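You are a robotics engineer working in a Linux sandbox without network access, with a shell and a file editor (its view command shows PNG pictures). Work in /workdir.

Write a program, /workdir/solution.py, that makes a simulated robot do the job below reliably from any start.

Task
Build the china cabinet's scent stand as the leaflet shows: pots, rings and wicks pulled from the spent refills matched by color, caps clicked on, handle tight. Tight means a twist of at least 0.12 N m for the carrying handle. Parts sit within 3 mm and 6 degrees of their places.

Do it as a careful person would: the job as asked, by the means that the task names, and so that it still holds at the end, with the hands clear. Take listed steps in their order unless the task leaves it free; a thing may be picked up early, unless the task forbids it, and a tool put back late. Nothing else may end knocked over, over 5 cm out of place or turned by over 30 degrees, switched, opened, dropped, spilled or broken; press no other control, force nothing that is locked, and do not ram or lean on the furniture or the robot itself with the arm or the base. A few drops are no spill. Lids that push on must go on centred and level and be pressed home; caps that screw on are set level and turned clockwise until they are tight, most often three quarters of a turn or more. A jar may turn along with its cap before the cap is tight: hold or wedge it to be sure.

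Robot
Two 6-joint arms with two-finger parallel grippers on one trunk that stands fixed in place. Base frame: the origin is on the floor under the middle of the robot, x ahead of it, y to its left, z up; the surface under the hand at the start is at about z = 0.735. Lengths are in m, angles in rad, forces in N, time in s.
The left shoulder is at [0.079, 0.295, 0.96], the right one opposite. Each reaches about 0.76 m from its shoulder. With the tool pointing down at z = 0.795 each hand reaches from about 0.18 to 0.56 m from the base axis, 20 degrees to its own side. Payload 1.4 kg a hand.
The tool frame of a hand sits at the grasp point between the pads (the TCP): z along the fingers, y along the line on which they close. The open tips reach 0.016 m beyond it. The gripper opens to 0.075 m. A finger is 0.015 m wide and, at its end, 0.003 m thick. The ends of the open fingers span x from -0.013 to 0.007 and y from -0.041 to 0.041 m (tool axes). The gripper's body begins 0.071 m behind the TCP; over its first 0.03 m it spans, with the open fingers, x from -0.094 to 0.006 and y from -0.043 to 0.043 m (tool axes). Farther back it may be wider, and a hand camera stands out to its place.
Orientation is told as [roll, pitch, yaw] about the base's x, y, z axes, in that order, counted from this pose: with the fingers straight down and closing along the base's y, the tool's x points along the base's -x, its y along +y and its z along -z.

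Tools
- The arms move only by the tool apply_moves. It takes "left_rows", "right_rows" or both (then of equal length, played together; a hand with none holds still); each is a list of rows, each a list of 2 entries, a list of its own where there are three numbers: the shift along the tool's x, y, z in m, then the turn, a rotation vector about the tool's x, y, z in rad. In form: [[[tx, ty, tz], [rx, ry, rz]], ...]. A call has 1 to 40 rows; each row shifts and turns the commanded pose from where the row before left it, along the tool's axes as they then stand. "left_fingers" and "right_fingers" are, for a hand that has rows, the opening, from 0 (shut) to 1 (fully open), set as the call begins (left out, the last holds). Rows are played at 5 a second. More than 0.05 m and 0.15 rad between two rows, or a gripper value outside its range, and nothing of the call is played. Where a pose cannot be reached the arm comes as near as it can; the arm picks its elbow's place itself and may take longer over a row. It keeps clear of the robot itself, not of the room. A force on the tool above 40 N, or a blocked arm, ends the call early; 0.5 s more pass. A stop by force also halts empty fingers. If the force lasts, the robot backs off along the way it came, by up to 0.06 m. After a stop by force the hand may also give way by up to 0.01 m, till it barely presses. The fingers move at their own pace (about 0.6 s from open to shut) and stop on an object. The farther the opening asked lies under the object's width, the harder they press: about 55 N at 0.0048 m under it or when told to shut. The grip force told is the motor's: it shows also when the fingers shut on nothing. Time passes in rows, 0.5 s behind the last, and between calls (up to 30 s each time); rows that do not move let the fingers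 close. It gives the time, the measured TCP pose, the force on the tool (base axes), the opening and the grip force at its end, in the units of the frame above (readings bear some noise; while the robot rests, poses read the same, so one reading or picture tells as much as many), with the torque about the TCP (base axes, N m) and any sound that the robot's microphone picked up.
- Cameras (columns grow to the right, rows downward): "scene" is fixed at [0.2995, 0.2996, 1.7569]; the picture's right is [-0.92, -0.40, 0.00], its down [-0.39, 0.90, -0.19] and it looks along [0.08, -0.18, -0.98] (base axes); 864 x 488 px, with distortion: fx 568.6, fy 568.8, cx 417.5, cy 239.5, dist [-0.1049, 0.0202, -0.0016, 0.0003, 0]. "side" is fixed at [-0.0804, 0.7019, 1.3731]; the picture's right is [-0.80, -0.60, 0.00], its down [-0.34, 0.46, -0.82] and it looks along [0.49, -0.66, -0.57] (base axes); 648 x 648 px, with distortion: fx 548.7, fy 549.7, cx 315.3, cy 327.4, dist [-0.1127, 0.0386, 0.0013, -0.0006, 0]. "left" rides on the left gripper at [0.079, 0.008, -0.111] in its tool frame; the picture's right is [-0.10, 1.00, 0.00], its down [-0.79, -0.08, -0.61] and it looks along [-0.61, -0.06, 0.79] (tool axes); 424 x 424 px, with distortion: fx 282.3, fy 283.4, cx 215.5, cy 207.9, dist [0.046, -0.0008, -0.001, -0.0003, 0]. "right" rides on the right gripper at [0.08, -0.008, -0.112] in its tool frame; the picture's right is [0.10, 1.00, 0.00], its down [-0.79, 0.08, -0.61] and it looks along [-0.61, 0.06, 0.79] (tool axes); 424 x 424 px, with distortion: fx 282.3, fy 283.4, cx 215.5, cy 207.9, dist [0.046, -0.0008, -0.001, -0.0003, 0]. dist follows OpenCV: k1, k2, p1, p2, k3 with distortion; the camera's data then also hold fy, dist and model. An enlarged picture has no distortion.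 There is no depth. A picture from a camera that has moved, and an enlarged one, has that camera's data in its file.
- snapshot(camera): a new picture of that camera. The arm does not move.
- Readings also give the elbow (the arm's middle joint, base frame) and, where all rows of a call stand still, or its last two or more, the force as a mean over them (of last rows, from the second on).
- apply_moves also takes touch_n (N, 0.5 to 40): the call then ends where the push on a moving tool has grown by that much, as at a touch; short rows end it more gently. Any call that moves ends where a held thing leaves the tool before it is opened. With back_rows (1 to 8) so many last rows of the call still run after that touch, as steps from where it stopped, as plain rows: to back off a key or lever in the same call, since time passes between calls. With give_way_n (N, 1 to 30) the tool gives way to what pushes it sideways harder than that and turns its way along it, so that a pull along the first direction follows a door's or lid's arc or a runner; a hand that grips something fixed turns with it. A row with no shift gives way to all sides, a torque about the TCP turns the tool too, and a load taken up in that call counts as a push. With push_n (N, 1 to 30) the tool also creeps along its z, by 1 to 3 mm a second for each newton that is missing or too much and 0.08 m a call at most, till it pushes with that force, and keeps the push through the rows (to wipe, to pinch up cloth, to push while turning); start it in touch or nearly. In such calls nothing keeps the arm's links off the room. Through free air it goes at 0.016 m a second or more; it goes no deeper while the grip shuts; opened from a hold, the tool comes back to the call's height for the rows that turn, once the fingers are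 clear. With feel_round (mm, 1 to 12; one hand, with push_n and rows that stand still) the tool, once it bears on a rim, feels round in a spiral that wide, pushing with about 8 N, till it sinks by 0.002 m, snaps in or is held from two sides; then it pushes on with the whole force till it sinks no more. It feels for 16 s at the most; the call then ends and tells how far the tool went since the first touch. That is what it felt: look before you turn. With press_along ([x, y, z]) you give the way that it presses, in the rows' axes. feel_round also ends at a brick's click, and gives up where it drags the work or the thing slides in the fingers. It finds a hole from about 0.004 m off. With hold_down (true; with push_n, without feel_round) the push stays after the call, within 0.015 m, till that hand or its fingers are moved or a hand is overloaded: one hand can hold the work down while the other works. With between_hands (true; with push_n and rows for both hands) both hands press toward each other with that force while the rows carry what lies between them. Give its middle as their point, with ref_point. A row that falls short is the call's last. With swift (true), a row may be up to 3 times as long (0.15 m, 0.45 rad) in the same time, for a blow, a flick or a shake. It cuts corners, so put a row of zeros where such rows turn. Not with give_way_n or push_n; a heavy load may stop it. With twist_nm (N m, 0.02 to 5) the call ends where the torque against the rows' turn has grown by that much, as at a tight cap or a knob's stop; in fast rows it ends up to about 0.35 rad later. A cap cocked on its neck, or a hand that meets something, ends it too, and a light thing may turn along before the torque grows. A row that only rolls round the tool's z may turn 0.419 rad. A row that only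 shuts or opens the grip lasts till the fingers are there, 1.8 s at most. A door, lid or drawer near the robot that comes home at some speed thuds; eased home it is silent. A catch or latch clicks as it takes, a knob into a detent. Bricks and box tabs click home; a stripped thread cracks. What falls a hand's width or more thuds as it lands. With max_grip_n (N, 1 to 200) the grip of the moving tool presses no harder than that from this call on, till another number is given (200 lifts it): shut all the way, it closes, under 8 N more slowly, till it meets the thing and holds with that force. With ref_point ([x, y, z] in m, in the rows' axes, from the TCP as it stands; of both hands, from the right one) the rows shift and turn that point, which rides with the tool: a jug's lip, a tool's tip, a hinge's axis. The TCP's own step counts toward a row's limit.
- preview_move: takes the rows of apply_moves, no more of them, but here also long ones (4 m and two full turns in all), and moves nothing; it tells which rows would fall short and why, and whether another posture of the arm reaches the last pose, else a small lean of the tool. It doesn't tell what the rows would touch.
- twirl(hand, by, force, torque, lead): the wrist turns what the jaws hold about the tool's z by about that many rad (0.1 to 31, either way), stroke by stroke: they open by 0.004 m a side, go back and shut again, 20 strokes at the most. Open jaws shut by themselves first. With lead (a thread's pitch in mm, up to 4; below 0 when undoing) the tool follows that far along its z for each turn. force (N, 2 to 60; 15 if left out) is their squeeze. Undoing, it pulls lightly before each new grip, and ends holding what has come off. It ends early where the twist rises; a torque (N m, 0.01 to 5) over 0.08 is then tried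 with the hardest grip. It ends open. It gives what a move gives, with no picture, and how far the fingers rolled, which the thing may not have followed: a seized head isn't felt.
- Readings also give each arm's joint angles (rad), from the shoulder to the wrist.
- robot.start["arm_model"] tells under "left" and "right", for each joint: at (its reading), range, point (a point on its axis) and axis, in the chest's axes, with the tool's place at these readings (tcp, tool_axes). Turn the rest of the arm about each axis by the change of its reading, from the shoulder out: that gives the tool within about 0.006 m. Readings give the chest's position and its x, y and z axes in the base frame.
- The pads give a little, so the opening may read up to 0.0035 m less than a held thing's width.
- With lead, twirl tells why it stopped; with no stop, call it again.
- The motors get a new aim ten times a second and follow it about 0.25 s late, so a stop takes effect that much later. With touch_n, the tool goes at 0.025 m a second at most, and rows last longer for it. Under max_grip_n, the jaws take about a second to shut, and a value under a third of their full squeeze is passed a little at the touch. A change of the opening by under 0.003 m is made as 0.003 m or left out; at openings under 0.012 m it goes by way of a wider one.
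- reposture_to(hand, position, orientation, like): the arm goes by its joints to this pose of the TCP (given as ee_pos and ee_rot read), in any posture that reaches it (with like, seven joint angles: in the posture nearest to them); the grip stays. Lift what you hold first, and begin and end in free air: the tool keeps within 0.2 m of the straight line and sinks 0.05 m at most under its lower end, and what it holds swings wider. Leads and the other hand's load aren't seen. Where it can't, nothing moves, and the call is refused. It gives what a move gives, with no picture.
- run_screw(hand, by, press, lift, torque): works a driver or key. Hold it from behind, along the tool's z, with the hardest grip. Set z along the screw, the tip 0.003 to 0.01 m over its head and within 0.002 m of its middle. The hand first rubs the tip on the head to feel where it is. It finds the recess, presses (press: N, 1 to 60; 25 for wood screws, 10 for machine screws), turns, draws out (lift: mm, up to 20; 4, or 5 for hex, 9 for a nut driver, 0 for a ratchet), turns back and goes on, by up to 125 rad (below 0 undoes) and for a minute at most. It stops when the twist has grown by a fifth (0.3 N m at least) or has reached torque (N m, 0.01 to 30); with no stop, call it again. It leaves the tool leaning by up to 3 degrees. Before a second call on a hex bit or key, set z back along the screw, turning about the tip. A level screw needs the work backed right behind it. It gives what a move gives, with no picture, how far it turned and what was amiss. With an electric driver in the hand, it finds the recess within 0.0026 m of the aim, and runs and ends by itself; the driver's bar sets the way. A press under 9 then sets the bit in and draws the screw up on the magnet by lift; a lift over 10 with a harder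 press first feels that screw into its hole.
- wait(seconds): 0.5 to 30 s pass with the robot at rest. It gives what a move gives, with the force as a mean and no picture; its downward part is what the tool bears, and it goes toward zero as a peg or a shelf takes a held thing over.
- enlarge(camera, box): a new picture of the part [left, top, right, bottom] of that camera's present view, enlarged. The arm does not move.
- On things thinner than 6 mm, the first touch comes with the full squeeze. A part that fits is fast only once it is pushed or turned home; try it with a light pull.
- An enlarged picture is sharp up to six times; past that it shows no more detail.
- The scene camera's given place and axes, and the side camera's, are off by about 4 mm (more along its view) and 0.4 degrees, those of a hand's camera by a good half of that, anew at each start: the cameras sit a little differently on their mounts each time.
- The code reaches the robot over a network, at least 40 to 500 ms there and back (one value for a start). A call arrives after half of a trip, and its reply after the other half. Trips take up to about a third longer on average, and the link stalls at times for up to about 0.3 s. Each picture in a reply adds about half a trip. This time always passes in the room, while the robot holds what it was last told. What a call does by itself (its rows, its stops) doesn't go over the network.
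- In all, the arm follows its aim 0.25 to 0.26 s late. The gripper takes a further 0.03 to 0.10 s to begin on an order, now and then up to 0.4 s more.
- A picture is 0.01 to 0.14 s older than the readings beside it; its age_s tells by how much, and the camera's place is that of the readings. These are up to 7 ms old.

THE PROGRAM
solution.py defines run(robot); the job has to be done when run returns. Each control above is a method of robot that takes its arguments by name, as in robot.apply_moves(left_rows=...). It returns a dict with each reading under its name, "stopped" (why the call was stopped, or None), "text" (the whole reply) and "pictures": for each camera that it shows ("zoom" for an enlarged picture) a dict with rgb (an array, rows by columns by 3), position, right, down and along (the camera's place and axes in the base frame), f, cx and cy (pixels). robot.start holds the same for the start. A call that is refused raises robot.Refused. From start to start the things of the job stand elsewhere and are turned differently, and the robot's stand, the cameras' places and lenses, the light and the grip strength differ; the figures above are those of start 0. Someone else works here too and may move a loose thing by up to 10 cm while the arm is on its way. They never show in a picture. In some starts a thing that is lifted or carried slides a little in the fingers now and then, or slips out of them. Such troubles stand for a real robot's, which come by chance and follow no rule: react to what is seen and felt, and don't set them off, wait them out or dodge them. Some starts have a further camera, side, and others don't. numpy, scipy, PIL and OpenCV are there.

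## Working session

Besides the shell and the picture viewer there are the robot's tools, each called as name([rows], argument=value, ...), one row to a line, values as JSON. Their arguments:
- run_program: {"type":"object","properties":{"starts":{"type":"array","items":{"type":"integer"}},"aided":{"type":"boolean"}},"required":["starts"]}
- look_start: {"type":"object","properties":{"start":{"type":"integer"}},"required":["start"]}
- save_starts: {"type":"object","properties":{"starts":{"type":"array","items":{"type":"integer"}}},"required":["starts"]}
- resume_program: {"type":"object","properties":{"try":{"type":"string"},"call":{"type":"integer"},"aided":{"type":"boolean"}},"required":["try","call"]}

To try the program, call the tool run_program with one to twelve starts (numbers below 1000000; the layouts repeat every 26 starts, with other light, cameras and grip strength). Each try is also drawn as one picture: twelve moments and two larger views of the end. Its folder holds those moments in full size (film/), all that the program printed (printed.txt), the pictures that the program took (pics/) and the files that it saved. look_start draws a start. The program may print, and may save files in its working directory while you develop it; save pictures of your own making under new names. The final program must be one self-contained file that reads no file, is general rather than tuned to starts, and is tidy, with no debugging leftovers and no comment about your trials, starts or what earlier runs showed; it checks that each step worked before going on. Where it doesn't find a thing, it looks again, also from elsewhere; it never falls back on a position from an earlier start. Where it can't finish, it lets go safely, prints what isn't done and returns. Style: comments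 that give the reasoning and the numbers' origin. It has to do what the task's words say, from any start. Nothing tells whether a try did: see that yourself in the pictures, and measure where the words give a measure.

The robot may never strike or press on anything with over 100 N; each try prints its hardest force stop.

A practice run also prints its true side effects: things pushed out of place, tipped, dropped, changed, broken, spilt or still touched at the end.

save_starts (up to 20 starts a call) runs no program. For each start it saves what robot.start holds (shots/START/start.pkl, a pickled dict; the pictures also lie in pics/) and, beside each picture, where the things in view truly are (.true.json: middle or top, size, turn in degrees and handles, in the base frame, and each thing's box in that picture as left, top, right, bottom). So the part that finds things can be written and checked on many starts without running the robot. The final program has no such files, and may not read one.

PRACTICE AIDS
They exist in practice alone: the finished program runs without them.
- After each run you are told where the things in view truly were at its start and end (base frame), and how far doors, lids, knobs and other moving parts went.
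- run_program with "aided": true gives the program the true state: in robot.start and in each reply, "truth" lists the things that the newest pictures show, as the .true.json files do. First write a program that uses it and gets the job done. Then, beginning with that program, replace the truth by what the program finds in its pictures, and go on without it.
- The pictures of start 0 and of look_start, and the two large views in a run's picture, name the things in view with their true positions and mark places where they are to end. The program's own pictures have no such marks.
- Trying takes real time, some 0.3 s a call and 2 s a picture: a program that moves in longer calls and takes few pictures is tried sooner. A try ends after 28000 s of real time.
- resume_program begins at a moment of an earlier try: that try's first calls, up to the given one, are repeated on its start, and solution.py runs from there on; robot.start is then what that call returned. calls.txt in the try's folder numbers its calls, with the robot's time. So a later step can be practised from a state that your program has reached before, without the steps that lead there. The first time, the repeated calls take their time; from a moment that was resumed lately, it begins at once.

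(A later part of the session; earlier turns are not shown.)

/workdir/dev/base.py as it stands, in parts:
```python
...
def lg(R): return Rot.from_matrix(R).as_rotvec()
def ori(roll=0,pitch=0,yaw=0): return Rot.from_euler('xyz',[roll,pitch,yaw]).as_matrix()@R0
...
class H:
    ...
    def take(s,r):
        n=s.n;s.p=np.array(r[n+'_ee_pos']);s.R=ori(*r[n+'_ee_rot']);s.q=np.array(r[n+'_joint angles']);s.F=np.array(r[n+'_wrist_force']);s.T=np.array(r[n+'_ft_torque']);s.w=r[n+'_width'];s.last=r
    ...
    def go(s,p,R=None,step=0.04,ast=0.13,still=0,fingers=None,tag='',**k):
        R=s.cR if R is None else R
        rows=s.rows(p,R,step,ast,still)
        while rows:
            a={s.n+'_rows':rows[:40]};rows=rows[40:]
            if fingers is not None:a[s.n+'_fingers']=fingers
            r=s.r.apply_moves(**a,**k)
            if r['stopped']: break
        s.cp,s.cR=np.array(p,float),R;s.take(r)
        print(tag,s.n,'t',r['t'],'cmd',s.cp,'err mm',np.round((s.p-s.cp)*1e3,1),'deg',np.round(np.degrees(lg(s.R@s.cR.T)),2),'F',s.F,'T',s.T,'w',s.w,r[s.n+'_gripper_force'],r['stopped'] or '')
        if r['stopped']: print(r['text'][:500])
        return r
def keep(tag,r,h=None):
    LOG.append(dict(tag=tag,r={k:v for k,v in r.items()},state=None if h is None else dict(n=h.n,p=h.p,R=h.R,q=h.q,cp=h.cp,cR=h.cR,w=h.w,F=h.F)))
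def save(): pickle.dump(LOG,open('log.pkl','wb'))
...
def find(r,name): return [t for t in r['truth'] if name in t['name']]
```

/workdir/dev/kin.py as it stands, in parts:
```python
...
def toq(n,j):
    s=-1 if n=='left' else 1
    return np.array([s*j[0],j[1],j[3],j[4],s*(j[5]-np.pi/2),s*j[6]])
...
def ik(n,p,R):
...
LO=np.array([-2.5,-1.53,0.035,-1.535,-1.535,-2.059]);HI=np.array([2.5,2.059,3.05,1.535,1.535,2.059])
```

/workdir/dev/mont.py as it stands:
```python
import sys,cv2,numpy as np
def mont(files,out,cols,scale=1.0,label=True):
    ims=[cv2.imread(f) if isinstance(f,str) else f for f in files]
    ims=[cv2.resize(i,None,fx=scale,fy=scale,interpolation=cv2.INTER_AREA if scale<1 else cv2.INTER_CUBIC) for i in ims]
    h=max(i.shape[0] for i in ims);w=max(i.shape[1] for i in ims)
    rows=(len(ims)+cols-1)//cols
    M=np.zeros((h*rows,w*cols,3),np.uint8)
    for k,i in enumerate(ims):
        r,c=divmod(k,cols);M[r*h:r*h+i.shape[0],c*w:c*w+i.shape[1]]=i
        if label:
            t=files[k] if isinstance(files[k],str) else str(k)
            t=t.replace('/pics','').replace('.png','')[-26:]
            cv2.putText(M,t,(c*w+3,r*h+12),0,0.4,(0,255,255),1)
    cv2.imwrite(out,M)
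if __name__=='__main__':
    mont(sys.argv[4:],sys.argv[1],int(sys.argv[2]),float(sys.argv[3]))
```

View /workdir/pics/m1.png

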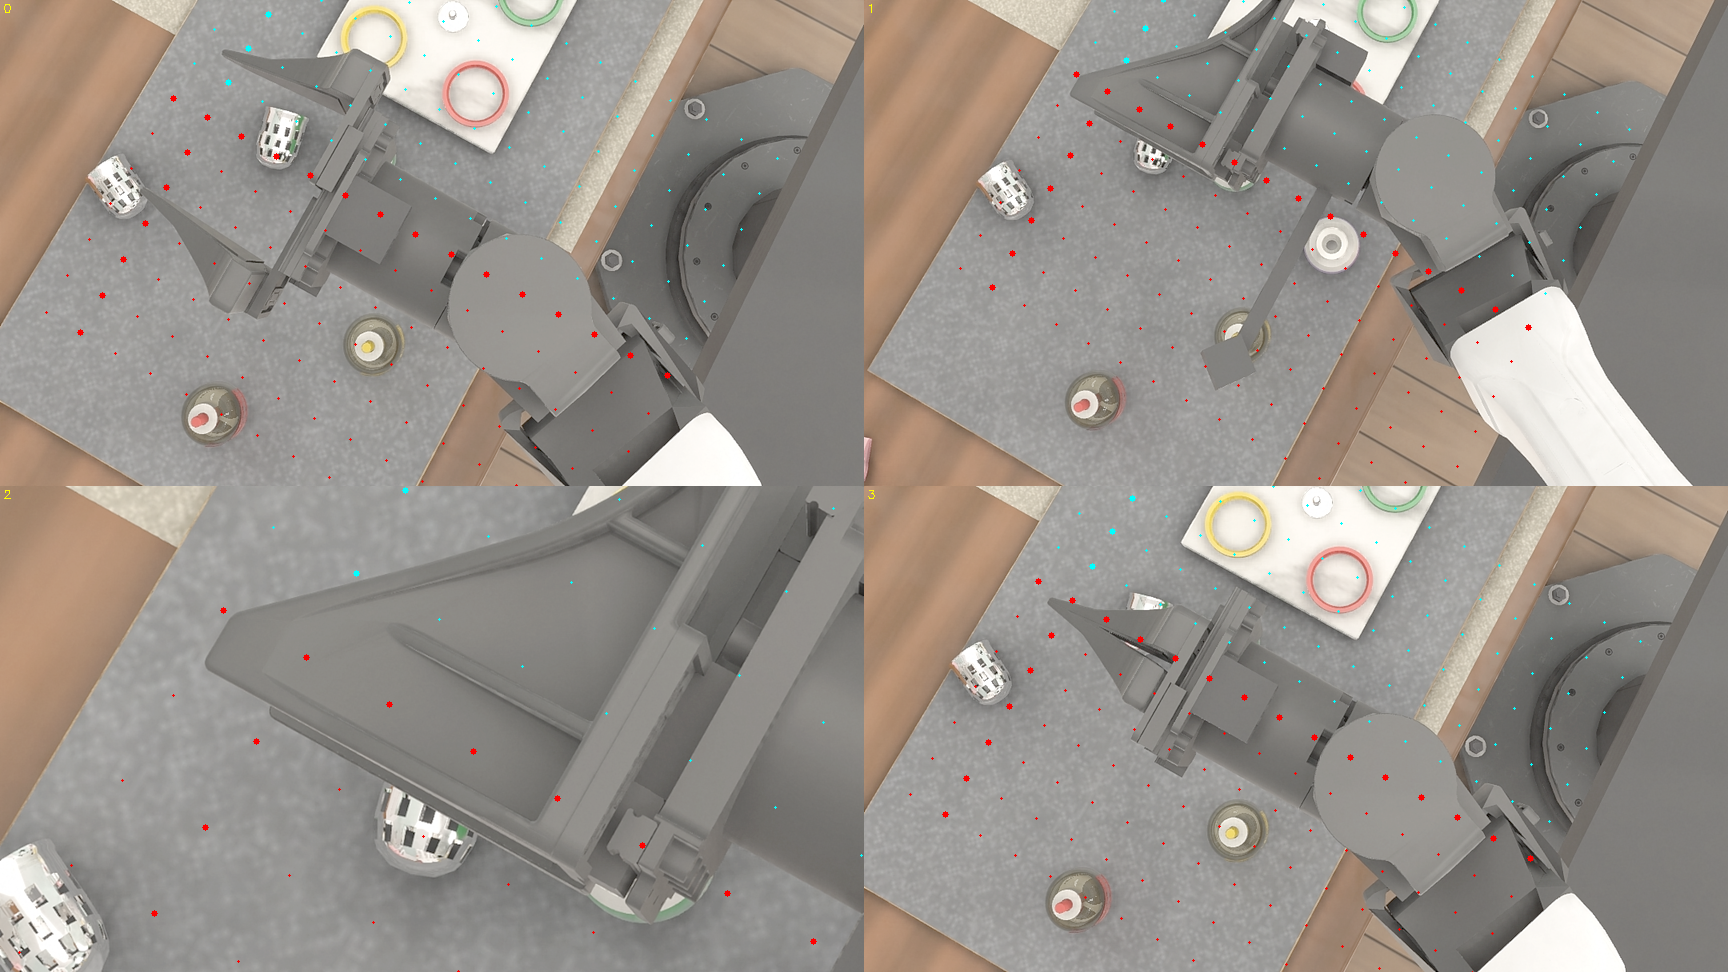

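View /workdir/pics/m2.png

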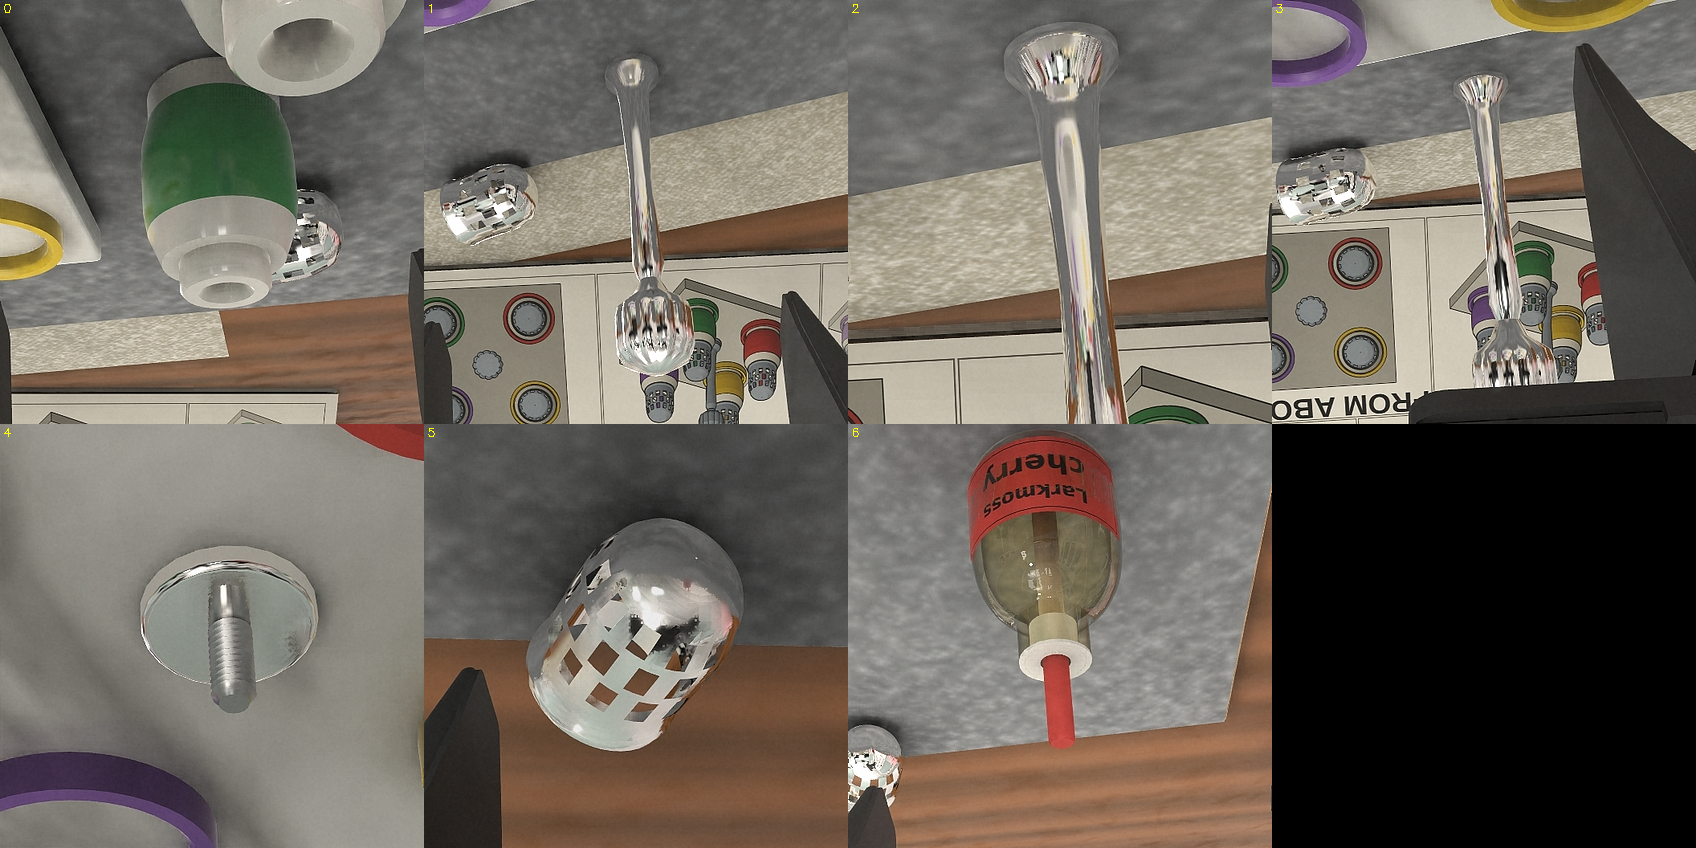

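```bash
cd /workdir; cat > dev/vis.py <<'E'
import numpy as np, cv2
from scipy.spatial.transform import Rotation as Rot
from scipy.optimize import least_squares
def rv(v): return Rot.from_rotvec(v).as_matrix()
class Cam:
    def __init__(s,c):
        s.rgb=c['rgb'];s.p=np.array(c['position'],float)
        U,_,V=np.linalg.svd(np.stack([c['right'],c['down'],c['along']],1));s.R=U@V
        s.f=c['f'];s.fy=c.get('fy',c['f']);s.cx=c['cx'];s.cy=c['cy'];s.d=np.array(c.get('dist',[0]*5),float)
        s.h,s.w=s.rgb.shape[:2];s.im=cv2.GaussianBlur(s.rgb.astype('f4'),(0,0),0.7)
    def moved(s,x):
        import copy;c=copy.copy(s);c.p=s.p+x[:3];c.R=rv(x[3:6])@s.R;return c
    def px(s,P):
        Q=(np.asarray(P,float)-s.p)@s.R;x,y=Q[...,0]/Q[...,2],Q[...,1]/Q[...,2];d=s.d;r2=x*x+y*y;k=1+d[0]*r2+d[1]*r2*r2
        return np.stack([s.f*(x*k+2*d[2]*x*y+d[3]*(r2+2*x*x))+s.cx,s.fy*(y*k+d[2]*(r2+2*y*y)+2*d[3]*x*y)+s.cy],-1)
    def ray(s,uv):
        uv=np.asarray(uv,float).reshape(-1,1,2)
        n=cv2.undistortPoints(uv,np.array([[s.f,0,s.cx],[0,s.fy,s.cy],[0,0,1]]),s.d).reshape(-1,2)
        d=np.c_[n,np.ones(len(n))]@s.R.T;return d/np.linalg.norm(d,axis=1,keepdims=True)
    def on(s,uv,z):
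        d=s.ray(uv);return s.p+d*((z-s.p[2])/d[:,2])[:,None]
    def at(s,uv): return cv2.remap(s.im,uv[...,0].astype('f4'),uv[...,1].astype('f4'),cv2.INTER_LINEAR,borderMode=cv2.BORDER_REPLICATE)
def circle(c,r,z,n=48,a0=0,a1=2*np.pi):
    a=np.linspace(a0,a1,n,endpoint=False);e=np.stack([np.cos(a),np.sin(a),0*a],1)
    return np.array([c[0],c[1],z])+r*e,np.stack([-e[:,1],e[:,0],0*a],1),e
def search(c,P,T,L):
    uv=c.px(P);t=c.px(P+T*1e-4)-uv;t/=np.linalg.norm(t,axis=1,keepdims=True)+1e-12;n=np.stack([t[:,1],-t[:,0]],1)
    s=np.arange(-L-1,L+1.01,0.5)
    pr=sum(c.at(uv[:,None]+n[:,None]*s[None,:,None]+t[:,None]*k) for k in(-1,0,1))/3
    g=np.linalg.norm(pr[:,2:]-pr[:,:-2],axis=2);s=s[1:-1]
    k=np.clip(np.argmax(g*np.exp(-0.5*(s/L)**2),1),1,len(s)-2);i=np.arange(len(P))
    a,b,d=g[i,k-1],g[i,k],g[i,k+1];off=s[k]+0.25*np.clip((a-d)/np.minimum(a-2*b+d,-1e-6),-2,2)
    ok=(uv[:,0]>2)&(uv[:,1]>2)&(uv[:,0]<c.w-3)&(uv[:,1]<c.h-3)&(b>3)&(b>=a)&(b>=d)
    return uv+n*off[:,None],n,ok
E
cat > dev/g1.py <<'E'
import sys,pickle;sys.path.insert(0,'dev')
from vis import *
from base import *
from kin import *
from mont import mont
L=pickle.load(open('runs/004_start5/log.pkl','rb'))
H_=[l for l in L if l['tag']=='hand'];H_=[H_[i] for i in(1,2,3,4,5,6,7,8)]
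cams=[Cam(l['r']['pictures']['left']) for l in H_]+[Cam(l['r']['pictures']['zoom']) for l in L if l['tag'] in('stand','standside')]
C=np.array([0.43,0.047]);ZT=0.755
def blobs(c):
    hsv=cv2.cvtColor(c.rgb,cv2.COLOR_RGB2HSV);out={}
    for k,(h0,h1) in {(-1,1):(174,6),(1,1):(18,32),(-1,-1):(50,80),(1,-1):(125,150)}.items():
        h=hsv[...,0];m=((h>=h0)&(h<=h1) if h0<h1 else (h>=h0)|(h<=h1))&(hsv[...,1]>70)&(hsv[...,2]>60)
        n,lab,st,ce=cv2.connectedComponentsWithStats(m.astype('u1'));e=c.px([C[0]+k[0]*.044,C[1]+k[1]*.044,ZT+.004])
        j=[i for i in range(1,n) if st[i,4]>300];j=min(j,key=lambda i:np.linalg.norm(ce[i]-e)) if j else None
        if j and np.linalg.norm(ce[j]-e)<60: out[k]=st[j,:2]+st[j,2:4]/2
    return out
X=[]
for c in cams:
    b=blobs(c);P=np.array([[C[0]+k[0]*.044,C[1]+k[1]*.044,ZT+.004] for k in b]);U=np.array(list(b.values()))
    X.append(least_squares(lambda x:np.r_[(c.moved(x).px(P)-U).ravel()/2,x[:3]/.01,x[3:]/.05],np.zeros(6)).x)
def model(g,c,fix=None):
    cc,ro,rt,ri,hr,a,hc=g;P=[];T=[];vis=[];kind=[]
    for sx in(-1,1):
        for sy in(-1,1):
            o=C+cc*np.array([sx,sy])
            for k,(r,z) in enumerate([(ro,hr),(ro,0),(rt,hr),(ri,0),(ri,hc)]):
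                p,t,e=circle(o,r,ZT+z,36);d=c.p-p;d/=np.linalg.norm(d,axis=1,keepdims=True);f=(d*e).sum(1)
                P.append(p);T.append(t);vis.append([(f<0)|(f>.45),f>.45,f<-.3,f<-.45,(f>0.1)&(f<0.45)][k]);kind+=[k]*36
    for k in range(4):
        e=np.array([np.cos(k*np.pi/2),np.sin(k*np.pi/2),0]);t=np.cross([0,0,1],e);p=np.r_[C,ZT]+a*e+np.linspace(-.068,.068,30)[:,None]*t
        P.append(p);T.append(p*0+t);vis.append((c.p-p)@e<-0.01);kind+=[5]*30
    return np.vstack(P),np.vstack(T),np.concatenate(vis),np.array(kind)
g=np.array([.044,.0254,.0215,.020,.006,.075,.003]);X=np.array(X)
for Lr,free in[(10,0),(6,0),(4,0),(3,1),(3,1),(2,1),(2,1),(2,1)]:
    D=[]
    for c,x in zip(cams,X):
        m=c.moved(x);P,T,v,k=model(g,m)
        if Lr>4: v&=np.isin(k,(0,5))
        u,n,ok=search(m,P,T,Lr);D.append((u,n,ok&v,k))
    def res(y):
        gg=y[:7] if free else g;out=[(gg-g)*np.array([100,100,100,100,100,100,100]),[(gg[0]-.044)*1e5]]
        for i,(c,(u,n,ok,k)) in enumerate(zip(cams,D)):
            x=y[7+6*i:13+6*i];m=c.moved(x);P=model(gg,m)[0];out+=[((m.px(P)-u)*n).sum(1)[ok],x/np.array([.02]*3+[.1]*3)]
        return np.concatenate(out)
    r=least_squares(res,np.r_[g,X.ravel()],loss='cauchy',f_scale=0.5,x_scale=.001,max_nfev=15);X=r.x[7:].reshape(-1,6)
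    if free:g=r.x[:7]
    print(Lr,g*1e3,np.median(np.abs(r.fun)))
ims=[]
for i,(c,x,(u,n,ok,k)) in enumerate(zip(cams,X,D)):
    m=c.moved(x);im=cv2.resize(c.rgb[...,::-1],None,fx=2,fy=2)
    for p in m.px(model(g,m)[0])[ok]: cv2.circle(im,tuple(np.round(p*2+.5).astype(int)),1,(255,0,0),-1)
    ims.append(im[:600,:848])
    if i<8:
        s=H_[i]['state'];dp=m.p+rv(x[3:])@(s['p']-c.p)-s['p'];print(toq('left',s['q']).round(2),'tcp err',dp*1e3,'rot',np.degrees(x[3:]).round(2))
    else: print(x)
mont([ims[i] for i in(1,5,8,9)],'pics/m1.png',2)
E
time python3 dev/g1.py
```

```text
10 [44.  25.4 21.5 20.   6.  75.   3. ] 0.6677226119058106
6 [44.  25.4 21.5 20.   6.  75.   3. ] 0.24206930998839515
4 [44.  25.4 21.5 20.   6.  75.   3. ] 0.34106504904074
3 [43.5769 24.8015 21.6888 20.061   7.2792 75.4768  5.3009] 0.1256552756687892
3 [43.3087 24.6352 21.568  19.9536  7.2537 75.0642  5.3441] 0.11100602983599825
2 [43.3061 24.633  21.5642 19.9456  7.2446 75.0512  5.336 ] 0.09530346016400452
2 [43.3049 24.6343 21.5601 19.9497  7.2479 75.0569  5.3766] 0.09690938948782217
2 [43.307  24.637  21.5688 19.9407  7.2297 75.0546  5.3406] 0.09421465913043199
[-0.54  0.93  0.69  1.52  0.01 -0.54] tcp err [-4.2096 -3.3402 -0.4749] rot [-0.15 -2.2  -0.85]
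[-0.55  0.92  0.94  1.26  0.01 -0.55] tcp err [-3.4524 -2.8211 -1.0469] rot [-0.12 -2.08 -0.77]
[-0.61  0.97  0.88  1.29 -0.    0.19] tcp err [-0.6535 -1.2644 -1.4757] rot [-0.44 -2.12 -0.67]
[-0.67  0.87  1.08  1.2  -0.    0.93] tcp err [ 0.699  -2.7232 -0.4526] rot [-0.68 -1.82 -0.7 ]
[-0.51  0.83  1.13  1.18 -0.   -1.11] tcp err [-4.2806 -4.6007 -0.9412] rot [ 0.26 -2.09 -0.92]
[-0.59  0.42  1.89  0.24 -0.    0.  ] tcp err [-3.951  -0.1426  1.8047] rot [ 0.11 -2.09 -0.36]
[-0.55  0.95  0.66  1.52 -0.01 -0.54] tcp err [-4.3977 -3.5998 -0.7401] rot [-0.   -2.23 -0.95]
[-0.31  1.14  0.45  1.54 -0.01 -0.31] tcp err [ 0.6675  0.9013 13.5302] rot [ 1.08  1.7  -0.5 ]
[-0.0007  0.0059  0.0059 -0.0156 -0.0002 -0.0013]
[-0.0009 -0.004   0.0005 -0.0039  0.0006 -0.0001]
real	0m38.313s
user	0m44.712s
sys	0m0.108s
```

View /workdir/pics/m1.png

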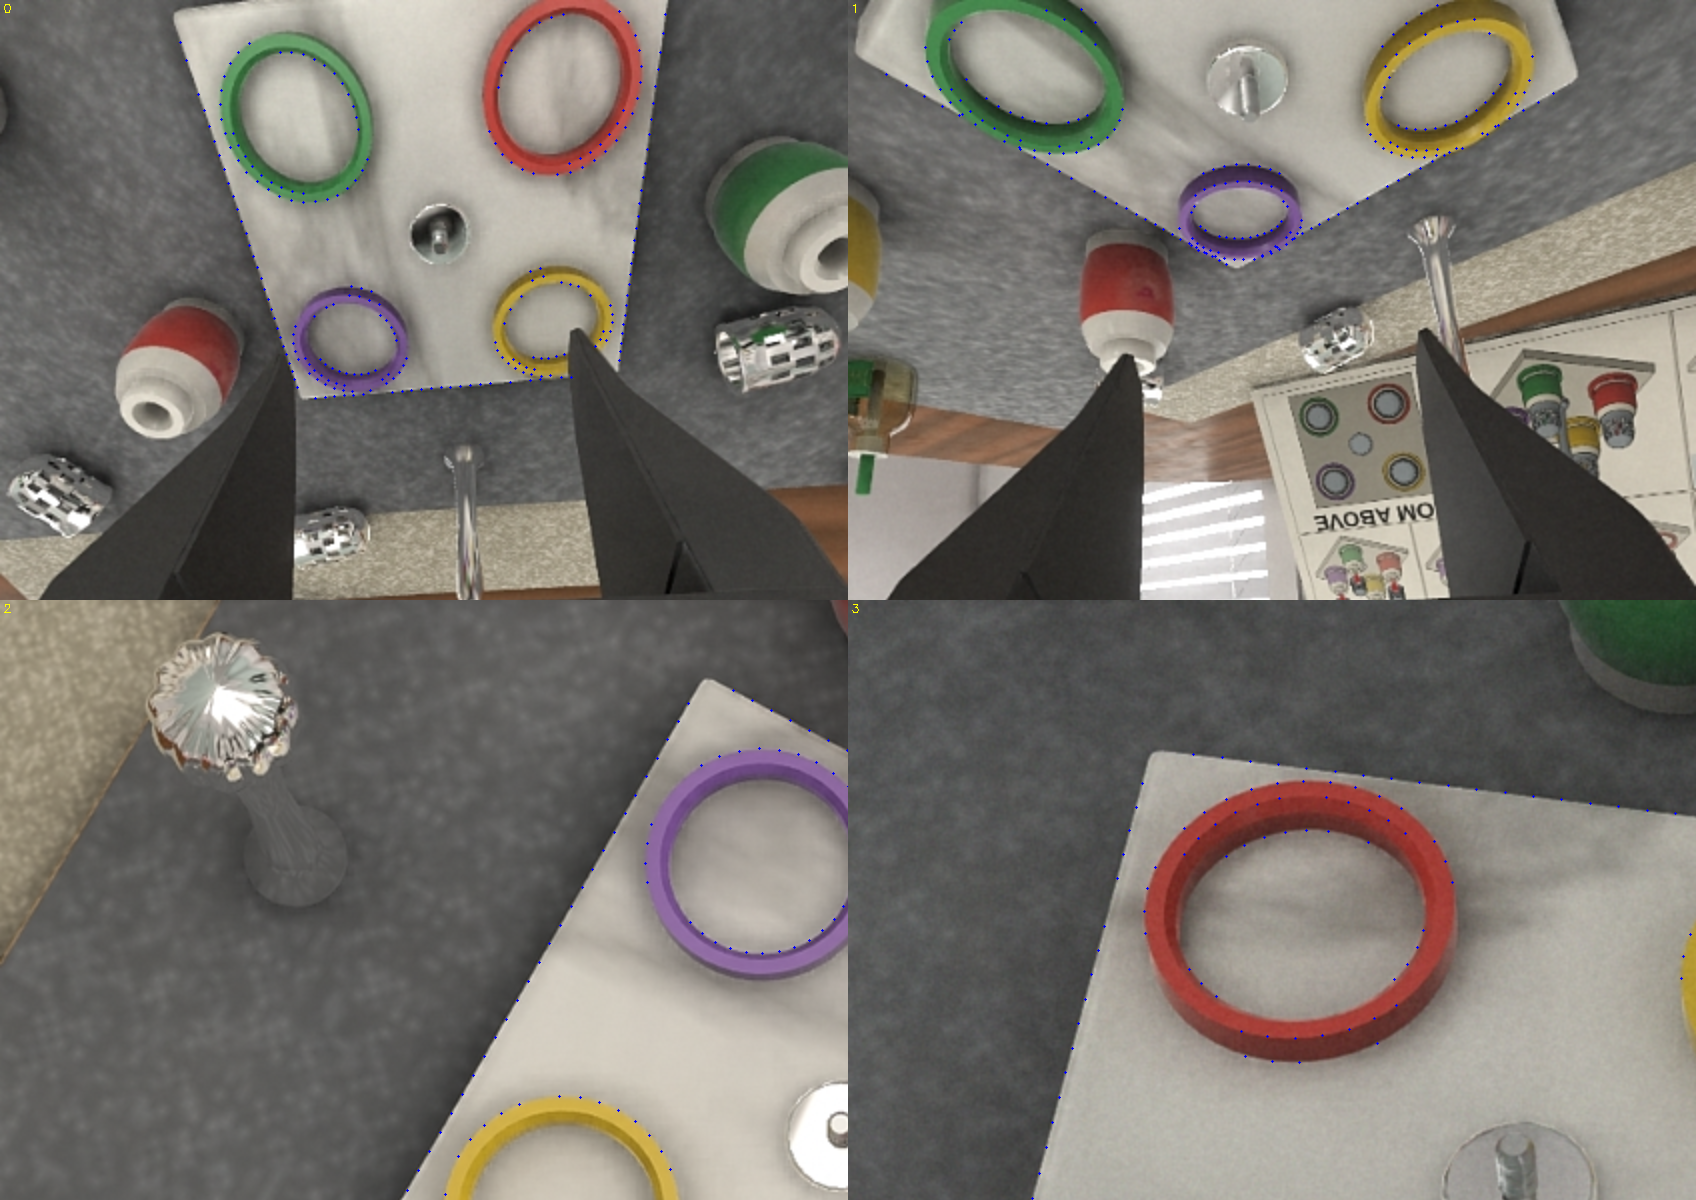

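```bash
cd /workdir; cat > dev/e3.py <<'E'
import builtins
def run(robot):
    s=robot.start
    L,Rr=H(robot,'left'),H(robot,'right')
    def q(p,**k):
        global print
        P=print;print=lambda *a,**k:None
        r=L.go(p,**k);print=P;return r
    e=lambda p:str(np.round((L.p-p)*1e3,1))
    Rr.go([0.2,-0.45,1.0])
    L.go([0.40,0.1,0.92],ori(0,0,-0.5))
    rng=np.random.default_rng(0)
    for mode in ('plain','still','slow'):
      for k in range(3):
        q(np.array([0.40,0.1,0.9])+rng.uniform(-.03,.03,3))
        p=np.array([0.44,0.05,0.84])+rng.uniform(-.01,.01,3);out=[]
        kw={'plain':{},'still':dict(still=4),'slow':dict(step=0.0007)}[mode]
        q(p);out.append(e(p))
        for i in range(6):
            q(L.cp+0.8*(p-L.p),**kw);out.append(e(p))
        print(mode,' '.join(out))
    for step in (0.01,0.002):
      for k in range(3):
        p=np.array([0.44,0.05,0.88])+rng.uniform(-.01,.01,3);q(p);out=[e(p)]
        for i in range(7):
            p=p-[0,0,0.008];q(p,step=step);out.append(e(p))
        print('down',step,' '.join(out))
    out=[]
    for i in range(4): q(p);out.append(e(p))
    for i in range(3): L.take(robot.wait(seconds=1));out.append(e(p))
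    print('rest',' '.join(out))
    print(robot.preview_move(left_rows=[[[0,0,0],[0,0,0]]])['text'])
    print(robot.preview_move(left_rows=[[[-0.3,0,0],[0,0,0]]])['text'])
    L.go([0.46,0.29,0.88],fingers=0);L.go([0.46,0.29,0.80]);
    r=L.go([0.46,0.29,0.74],step=0.004,touch_n=4);print(r['text'])
    L.cp=L.p.copy()
    L.go(L.cp);L.go(L.cp+[0,0,0.03]);
    L.go(L.cp-[0,0,0.026],step=0.004)
    for i in range(12): L.go(L.cp-[0,0,0.003],tag='press')
    L.go(L.cp+[0,0,0.08])
    L.go(L.cp-[0,0,0.04])
    r=L.go(L.cp,still=14,push_n=15);print(r['text'][-600:])
    L.cp=L.p.copy();L.go(L.cp);L.go(L.cp+[0,0,0.04])
E
cat dev/base.py dev/kin.py dev/e3.py > solution.py
```

```text
(no output)
```

run_program(starts=[5])

```text
start 5: the program ran to its end; ended at 213 s after 154 calls; force stops 0; side effects: none; picture: runs/006_start5/film.png
truly, at the start (base frame, m): yellow scent pot middle [0.368, -0.119, 0.773], turned 162.0 degrees; yellow wick middle [0.365, 0.282, 0.788], turned -99.0 degrees; purple scent pot middle [0.337, 0.189, 0.773], turned 101.0 degrees; purple wick middle [0.365, -0.188, 0.788], turned -93.0 degrees; red scent pot middle [0.473, -0.069, 0.773], turned -84.0 degrees; red wick middle [0.44, 0.377, 0.788], turned -87.0 degrees; green scent pot middle [0.434, 0.17, 0.773], turned 146.0 degrees; green wick middle [0.44, -0.283, 0.788], turned -81.0 degrees; pierced cap middle [0.497, 0.189, 0.759], turned 103.0 degrees; pierced cap middle [0.606, -0.034, 0.759], turned 100.0 degrees; pierced cap middle [0.58, 0.276, 0.759], turned 156.0 degrees; pierced cap middle [0.552, -0.176, 0.759], turned -153.0 degrees; carrying handle middle [0.565, 0.047, 0.808], turned 0.0 degrees; lilac refill bottle middle [0.365, -0.188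, 0.773], turned -93.0 degrees; cherry refill bottle middle [0.44, 0.377, 0.773], turned -87.0 degrees; lemon refill bottle middle [0.365, 0.282, 0.773], turned -99.0 degrees
truly, at the end (base frame, m): yellow scent pot middle [0.368, -0.119, 0.773], turned 162.0 degrees; yellow wick middle [0.365, 0.282, 0.788], turned -99.0 degrees; purple scent pot middle [0.337, 0.189, 0.773], turned 101.0 degrees; purple wick middle [0.365, -0.188, 0.788], turned -93.0 degrees; red scent pot middle [0.473, -0.069, 0.773], turned -84.0 degrees; red wick middle [0.44, 0.377, 0.788], turned -87.0 degrees; green scent pot middle [0.434, 0.17, 0.773], turned 146.0 degrees; green wick middle [0.44, -0.283, 0.788], turned -81.0 degrees; pierced cap middle [0.491, 0.188, 0.759], turned -168.0 degrees; pierced cap middle [0.6, -0.035, 0.759], turned -171.0 degrees; pierced cap middle [0.58, 0.275, 0.759], turned -121.0 degrees; pierced cap middle [0.553, -0.177, 0.759], turned -70.0 degrees; carrying handle middle [0.565, 0.047, 0.808], turned 0.0 degrees; cherry refill bottle middle [0.44, 0.377, 0.773], turned -87.0 degrees; lemon refill bottle middle [0.365, 0.282, 0.773], turned -99.0 degrees; grey baize board middle [0.45, 0.047, 0.745], turned -90.0 degrees
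 0.02 -0.02] w 0.0 36.7 
press left t 197.7 cmd [0.4602 0.292  0.7869] err mm [ 1.  -1.5  2.3] deg [ 0.05 -0.16 -0.17] F [-5.4  0.   0.7] T [0.03 0.02 0.  ] w 0.0 36.8 
press left t 198.8 cmd [0.4602 0.292  0.7839] err mm [ 2.1 -1.9  3.9] deg [ 0.01 -0.46 -0.17] F [-0.3 -1.1  1.3] T [ 0.01 -0.02 -0.02] w 0.0 36.7 
press left t 199.8 cmd [0.4602 0.292  0.7809] err mm [ 1.6 -1.9  2.3] deg [ 0.12 -0.26 -0.17] F [ 0.   0.  -0.2] T [-0.02  0.04 -0.01] w 0.0 36.6 
press left t 200.8 cmd [0.4602 0.292  0.7779] err mm [ 1.9 -1.7  3.2] deg [ 0.06 -0.36 -0.17] F [-0.6  1.3  0.5] T [-0.02  0.    0.  ] w 0.0 36.9 
press left t 201.8 cmd [0.4602 0.292  0.7749] err mm [ 2.  -1.5  2.6] deg [ 0.12 -0.26 -0.17] F [-0.3 -0.4  0.9] T [0.02 0.01 0.02] w 0.0 36.7 
press left t 202.8 cmd [0.4602 0.292  0.7719] err mm [ 1.2 -2.   2.5] deg [ 0.02 -0.21 -0.17] F [0.9 0.4 0.2] T [ 0.    0.03 -0.04] w 0.0 37.1 
press left t 203.8 cmd [0.4602 0.292  0.7689] err mm [ 1.6 -0.4  3.5] deg [ 0.06 -0.36  0.06] F [-2.1 -0.6  1.5] T [-0.02  0.08  0.04] w 0.0 36.4 
press left t 204.8 cmd [0.4602 0.292  0.7659] err mm [ 1.4 -2.4  2.9] deg [ 0.02 -0.21 -0.29] F [-4.   0.6  2.4] T [ 0.01  0.07 -0.04] w 0.0 36.5 
 left t 206.1 cmd [0.4602 0.292  0.8459] err mm [-1.  -0.6  0. ] deg [ 0.06  0.1  -0.11] F [-1.   0.1 -0.9] T [ 0.01 -0.06 -0.02] w 0.0 36.9 
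 left t 207.3 cmd [0.4602 0.292  0.8059] err mm [ 0.7 -2.   4. ] deg [ 0.01 -0.33 -0.23] F [-1.4  0.4  1.3] T [ 0.    0.05 -0.04] w 0.0 37.6 
 left t 211.1 cmd [0.4602 0.292  0.8059] err mm [  1.2  -0.8 -48.4] deg [ 0.1  -0.18 -0.17] F [-2.6 -0.4 11.2] T [ 0.01  0.02 -0.02] w 0.0 36.4 
7, 0.881, 0.0, 1.47, 0.787, 1.574, -0.433]
left_elbow: [0.2829, 0.285, 1.1279]
right_ee_pos: [0.1982, -0.4526, 1.0019]
right_ee_rot: [0.0, 0.003, 0.0]
right_wrist_force: [-0.2, -0.4, -0.5]
right_mean force: [-0.19, -0.14, -0.05]
right_ft_torque: [0.0, 0.01, 0.0]
right_width: 0.075
right_gripper_force: 0.1
right_joint angles: [-0.695, -0.126, 0.0, 1.857, 1.412, 1.574, -0.695]
right_elbow: [0.0499, -0.292, 1.2219]
left joints allow a turn about the tool's z of: [1.571, -2.618]
chest position: [-0.0002, -0.0002, 0.9601]
chest axes: [[1.0, 0.0, 0.0002], [0.0, 1.0, 0.0001], [-0.0002, -0.0001, 1.0]]
 left t 212.1 cmd [0.4614 0.2912 0.7575] err mm [0. 0. 0.] deg [ 0.1  -0.18 -0.17] F [-2.1  0.2 12. ] T [ 0.01  0.04 -0.04] w 0.0 37.0 
 left t 213.3 cmd [0.4614 0.2912 0.7975] err mm [ -4.6  -0.9 -30.3] deg [ 0.29  0.89 -0.23] F [ 4.8  0.4 -1. ] T [0.02 0.   0.01] w 0.0 37.1
```

```bash
cd /workdir; d=$(ls -d runs/* | tail -1); grep -v '^right_\|^chest\|^left_\(joint\|elbow\|ft\|width\|grip\|ee_rot\)' $d/printed.txt | cut -c1-400 | head -75
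```

```text
 right t 2.3 cmd [ 0.2  -0.45  1.  ] err mm [-3.1 -2.6  1.2] deg [-0.4   0.4  -0.11] F [-1.6  1.7 -0.9] T [-0.02  0.06 -0.05] w 0.075 0.1 
 left t 5.2 cmd [0.4  0.1  0.92] err mm [-0.3  0.7  3.3] deg [-0.01 -0.26 -0.17] F [ 3.2 -1.7  0.3] T [-0.03  0.06  0.04] w 0.075 0.0 
plain [-0.6  1.1  1.6] [ 0.9 -0.9  0. ] [ 0.4 -0.1 -1.1] [ 0.2 -0.1 -1. ] [-0.2  0.1 -0.7] [-0.2  0.1 -0.7] [-1.1  0.  -0.5]
plain [-3.2  1.2  2.7] [ 1.2 -0.8  0.8] [ 1.8 -0.7  0.9] [-0.8  1.3 -4.1] [-0.5  0.5 -1.4] [ 1.  -0.7  1.7] [ 0.5 -0.6  0. ]
plain [-1.1  0.4  0.7] [0.2 0.  0.6] [ 0.3 -1.1  0.9] [0.9 0.5 0.3] [-0.6  0.3 -0.9] [-0.5  0.6 -0.6] [ 0.3 -0.2  0.5]
still [-1.1 -1.4  4.3] [ 0.2 -1.   0.4] [ 0.3 -0.8  0.3] [ 0.5 -0.3 -0.3] [ 0.4 -0.3 -0.3] [-0.5  0.8 -2.8] [-0.2  0.6 -2.1]
still [-1.  -0.3  2.5] [-0.4  0.3  0.8] [ 0.1 -0.3  0.2] [ 1.3 -0.7 -1. ] [-0.1  0.1 -3.3] [ 0.9  0.3 -1.1] [-0.5  0.9 -1.7]
still [-0.2  2.   1.3] [ 1.5 -1.   2.4] [-1.6  1.1 -4.5] [-0.3  0.1 -0.5] [ 1.3 -0.9  2.4] [-0.8  0.2 -2.8] [ 1.1 -0.5  1.1]
slow [-2.4  2.9  1.9] [ 3.3 -1.7  0.7] [-0.5  0.7 -4.1] [-0.7 -0.4 -2. ] [-0.2 -0.8 -0.3] [ 0.6  0.1 -0.1] [ 0.6  0.1 -0. ]
slow [2.5 2.7 0.1] [-0.4 -0.8 -0.8] [-0.8 -0.3 -1.2] [-0.1 -0.8  2.1] [ 0.3 -0.6  1. ] [-1.2  0.3 -2.7] [-0.2  0.3 -0.3]
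slow [ 1.5  2.8 -0.5] [ 0.6 -1.2  1.8] [-0.1 -1.   0.9] [-1.5 -0.1 -1.2] [ 0.3 -0.6 -0.1] [ 0.5 -0.2 -0.2] [ 0.4 -0.2 -0.3]
down 0.01 [0.8 1.5 1.7] [1.9 0.9 0.6] [2.8 0.5 2.7] [1.8 0.6 0.7] [-0.2  2.4 -2.6] [2.1 1.1 2.1] [2.2 2.  0.3] [1.2 0.7 2.1]
down 0.01 [ 0.5  0.2 -0.6] [-0.6 -0.8 -1.2] [ 2.1 -1.1  2.4] [ 0.1  0.5 -1. ] [ 0.9 -0.4  0.7] [ 0.5 -0.6  1.3] [ 1.3 -0.8  3.6] [ 0.6 -0.4  2.6]
down 0.01 [ 0.1  1.6 -1.7] [0.7 0.3 0.6] [ 0.2 -0.1 -0.8] [ 0.5  0.  -0.1] [ 1.3 -0.6  1.8] [ 2.  -0.5  1.7] [ 2.1 -1.1  1.2] [1.4 0.  0.9]
down 0.002 [ 1.4 -2.  -0.1] [-0.9 -1.  -3.3] [-0.8 -0.4 -1.9] [-0.5 -0.2 -2.4] [ 0.4 -0.5  1. ] [ 0.2 -0.6  1.3] [ 0.8 -0.6  1.5] [-0.  -0.5  1.8]
down 0.002 [-0.3  0.3 -2.8] [-0.2  0.7 -0.4] [ 0.   0.4 -0.2] [0.6 0.2 1.3] [ 1.  -0.9  3.8] [ 0.8 -0.4  2.2] [ 0.2 -0.6  2.3] [ 1.6 -0.6  3.1]
down 0.002 [ 1.2 -2.  -1.9] [-0.5  0.5 -3.3] [-0.   0.7 -0.9] [0.6 0.9 0.3] [ 0.2 -0.4  0.2] [0.2 0.5 1. ] [ 1.8 -0.6  2. ] [1.3 0.1 3.1]
rest [ 0.8 -0.2  2.1] [ 0.8 -0.2  2. ] [ 0.8 -0.2  2. ] [ 0.8 -0.1  2. ] [ 0.8 -0.1  1.9] [ 0.8 -0.1  1.9] [ 0.7 -0.1  1.8]
every row is in reach
left hand would fall short: row 1 (row 1: joint 4 at its end (1 is at the shoulder); short by 0.267 m and 0.0 rad; no clear posture reaches the last pose from here)
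 left t 185.7 cmd [0.46 0.29 0.88] err mm [ 0.8  3.6 -3.8] deg [0.44 0.21 0.06] F [ 6.  -0.3 -0.4] T [ 0.01 -0.03  0.06] w 0.0 37.4 
 left t 186.9 cmd [0.46 0.29 0.8 ] err mm [1.1 3.  3.3] deg [ 0.5  -0.4  -0.06] F [ 0.3 -0.1  1.3] T [0.04 0.06 0.02] w 0.0 37.2 
 left t 188.3 cmd [0.46 0.29 0.74] err mm [ 0.2  2.  57.9] deg [ 0.56 -0.17 -0.17] F [-3.7  0.8  0.8] T [ 0.   -0.04 -0.03] w 0.0 36.5 stopped in row 3 (left hand): the force on the tool changed by as much as was asked; the commanded pose now lies on the row's line, as far along as the tool got
t: 188.3
left_ee_pos: [0.4602, 0.292, 0.7979]
left_wrist_force: [-3.7, 0.8, 0.8]
t: 188.3
left_ee_pos: [0.4602, 0.292, 0.7979]
left_wrist_force: [-3.7, 0.8, 0.8]
left joints allow a turn about the tool's z of: [1.571, -2.618]
stopped in row 3 (left hand): the force on the tool changed by as much as was asked; the commanded pose now lies on the row's line, as far along as the tool got
 left t 189.3 cmd [0.4602 0.292  0.7979] err mm [-0.1 -1.   0.6] deg [ 0.1  -0.06 -0.17] F [-1.4 -0.5 -0.4] T [-0.01  0.02  0.  ] w 0.0 36.6 
 left t 190.3 cmd [0.4602 0.292  0.8279] err mm [ 0.4  0.2 -1.5] deg [0.04 0.31 0.06] F [-1.8 -0.5 -2. ] T [ 0.03 -0.06  0.02] w 0.0 37.1 
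 left t 192.6 cmd [0.4602 0.292  0.8019] err mm [ 1.6 -1.3  2.6] deg [ 0.06 -0.36 -0.17] F [ 1.1 -0.1  2.2] T [ 0.02  0.02 -0.02] w 0.0 36.3 
press left t 193.6 cmd [0.4602 0.292  0.7989] err mm [ 0.5 -1.   3.3] deg [ 0.09 -0.31 -0.17] F [-1.5  0.7  1.1] T [0.02 0.05 0.05] w 0.0 37.1 
press left t 194.6 cmd [0.4602 0.292  0.7959] err mm [ 1.1 -1.2  3.2] deg [ 0.06 -0.36 -0.17] F [0.9 0.  0.4] T [0.03 0.03 0.01] w 0.0 36.5 
press left t 195.6 cmd [0.4602 0.292  0.7929] err mm [ 1.  -1.5  3.2] deg [ 0.06 -0.36 -0.17] F [-0.6 -0.5  1.1] T [0.01 0.03 0.  ] w 0.0 36.5 
press left t 196.6 cmd [0.4602 0.292  0.7899] err mm [ 0.9 -1.7  3.2] deg [ 0.09 -0.31 -0.17] F [-0.2 -0.3  0.2] T [ 0.03  0.02 -0.02] w 0.0 36.7 
press left t 197.7 cmd [0.4602 0.292  0.7869] err mm [ 1.  -1.5  2.3] deg [ 0.05 -0.16 -0.17] F [-5.4  0.   0.7] T [0.03 0.02 0.  ] w 0.0 36.8 
press left t 198.8 cmd [0.4602 0.292  0.7839] err mm [ 2.1 -1.9  3.9] deg [ 0.01 -0.46 -0.17] F [-0.3 -1.1  1.3] T [ 0.01 -0.02 -0.02] w 0.0 36.7 
press left t 199.8 cmd [0.4602 0.292  0.7809] err mm [ 1.6 -1.9  2.3] deg [ 0.12 -0.26 -0.17] F [ 0.   0.  -0.2] T [-0.02  0.04 -0.01] w 0.0 36.6 
press left t 200.8 cmd [0.4602 0.292  0.7779] err mm [ 1.9 -1.7  3.2] deg [ 0.06 -0.36 -0.17] F [-0.6  1.3  0.5] T [-0.02  0.    0.  ] w 0.0 36.9 
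press left t 201.8 cmd [0.4602 0.292  0.7749] err mm [ 2.  -1.5  2.6] deg [ 0.12 -0.26 -0.17] F [-0.3 -0.4  0.9] T [0.02 0.01 0.02] w 0.0 36.7 
press left t 202.8 cmd [0.4602 0.292  0.7719] err mm [ 1.2 -2.   2.5] deg [ 0.02 -0.21 -0.17] F [0.9 0.4 0.2] T [ 0.    0.03 -0.04] w 0.0 37.1 
press left t 203.8 cmd [0.4602 0.292  0.7689] err mm [ 1.6 -0.4  3.5] deg [ 0.06 -0.36  0.06] F [-2.1 -0.6  1.5] T [-0.02  0.08  0.04] w 0.0 36.4 
press left t 204.8 cmd [0.4602 0.292  0.7659] err mm [ 1.4 -2.4  2.9] deg [ 0.02 -0.21 -0.29] F [-4.   0.6  2.4] T [ 0.01  0.07 -0.04] w 0.0 36.5 
 left t 206.1 cmd [0.4602 0.292  0.8459] err mm [-1.  -0.6  0. ] deg [ 0.06  0.1  -0.11] F [-1.   0.1 -0.9] T [ 0.01 -0.06 -0.02] w 0.0 36.9 
 left t 207.3 cmd [0.4602 0.292  0.8059] err mm [ 0.7 -2.   4. ] deg [ 0.01 -0.33 -0.23] F [-1.4  0.4  1.3] T [ 0.    0.05 -0.04] w 0.0 37.6 
 left t 211.1 cmd [0.4602 0.292  0.8059] err mm [  1.2  -0.8 -48.4] deg [ 0.1  -0.18 -0.17] F [-2.6 -0.4 11.2] T [ 0.01  0.02 -0.02] w 0.0 36.4 
7, 0.881, 0.0, 1.47, 0.787, 1.574, -0.433]
left joints allow a turn about the tool's z of: [1.571, -2.618]
 left t 212.1 cmd [0.4614 0.2912 0.7575] err mm [0. 0. 0.] deg [ 0.1  -0.18 -0.17] F [-2.1  0.2 12. ] T [ 0.01  0.04 -0.04] w 0.0 37.0 
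 left t 213.3 cmd [0.4614 0.2912 0.7975] err mm [ -4.6  -0.9 -30.3] deg [ 0.29  0.89 -0.23] F [ 4.8  0.4 -1. ] T [0.02 0.   0.01] w 0.0 37.1 
```

```bash
cd /workdir
cat > dev/e4.py <<'E'
def run(robot):
    s=robot.start; keep('start',s)
    L,Rr=H(robot,'left'),H(robot,'right')
    hd=np.array(find(s,'handle')[0]['centre']);C=np.array([hd[0]-0.135,hd[1],0.755])
    Rr.go([0.2,-0.45,1.0]);L.go([0.2,0.45,1.0])
    keep('scene',robot.snapshot(camera='scene'))
    rng=np.random.default_rng(1)
    for h,sg in((L,1),(Rr,-1)):
        n=0;tries=0
        while n<14 and tries<40000:
            tries+=1
            p=C+[rng.uniform(-.2,.1),rng.uniform(-.1,.25)*sg,rng.uniform(.15,.22)]
            R=rv(np.r_[rng.normal(0,.35,2),0])@ori(0,0,rng.uniform(-2.2,2.2))
            cam=p+R@[.079,0,-.111];al=R@[-.61,0,.79];dn=R@[-.79,0,-.61];d=C-cam;d/=np.linalg.norm(d)
            if d@al<0.88 or d@dn>-0.15 or R[2,2]>-0.65 or (p+R@[-.094,0,-.071])[2]<0.92: continue
            ok=True;w=lg(h.cR.T@R)
            for f in np.linspace(0.1,1,10):
                q=ik(h.n,h.cp+(p-h.cp)*f,h.cR@rv(w*f))
                if q is None or (q<LO+.05).any() or (q>HI-.03).any() or q[2]<.4: ok=False;break
            if not ok: continue
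            h.go(p,R,step=.05,ast=.15);keep('hand',robot.snapshot(camera=h.n),h);n+=1
            if np.linalg.norm(h.p-h.cp)>.015: h.cp,h.cR=h.p.copy(),h.R.copy()
        keep('tips',robot.enlarge(camera=h.n,box=[110,90,320,300]),h)
        h.go([0.2,0.45*sg,1.0],ori())
    save()
E
cat dev/base.py dev/kin.py dev/e4.py | sed 's/^        print(tag,s.n/        if 0:print(tag,s.n/' > solution.py
```

```text
(no output)
```

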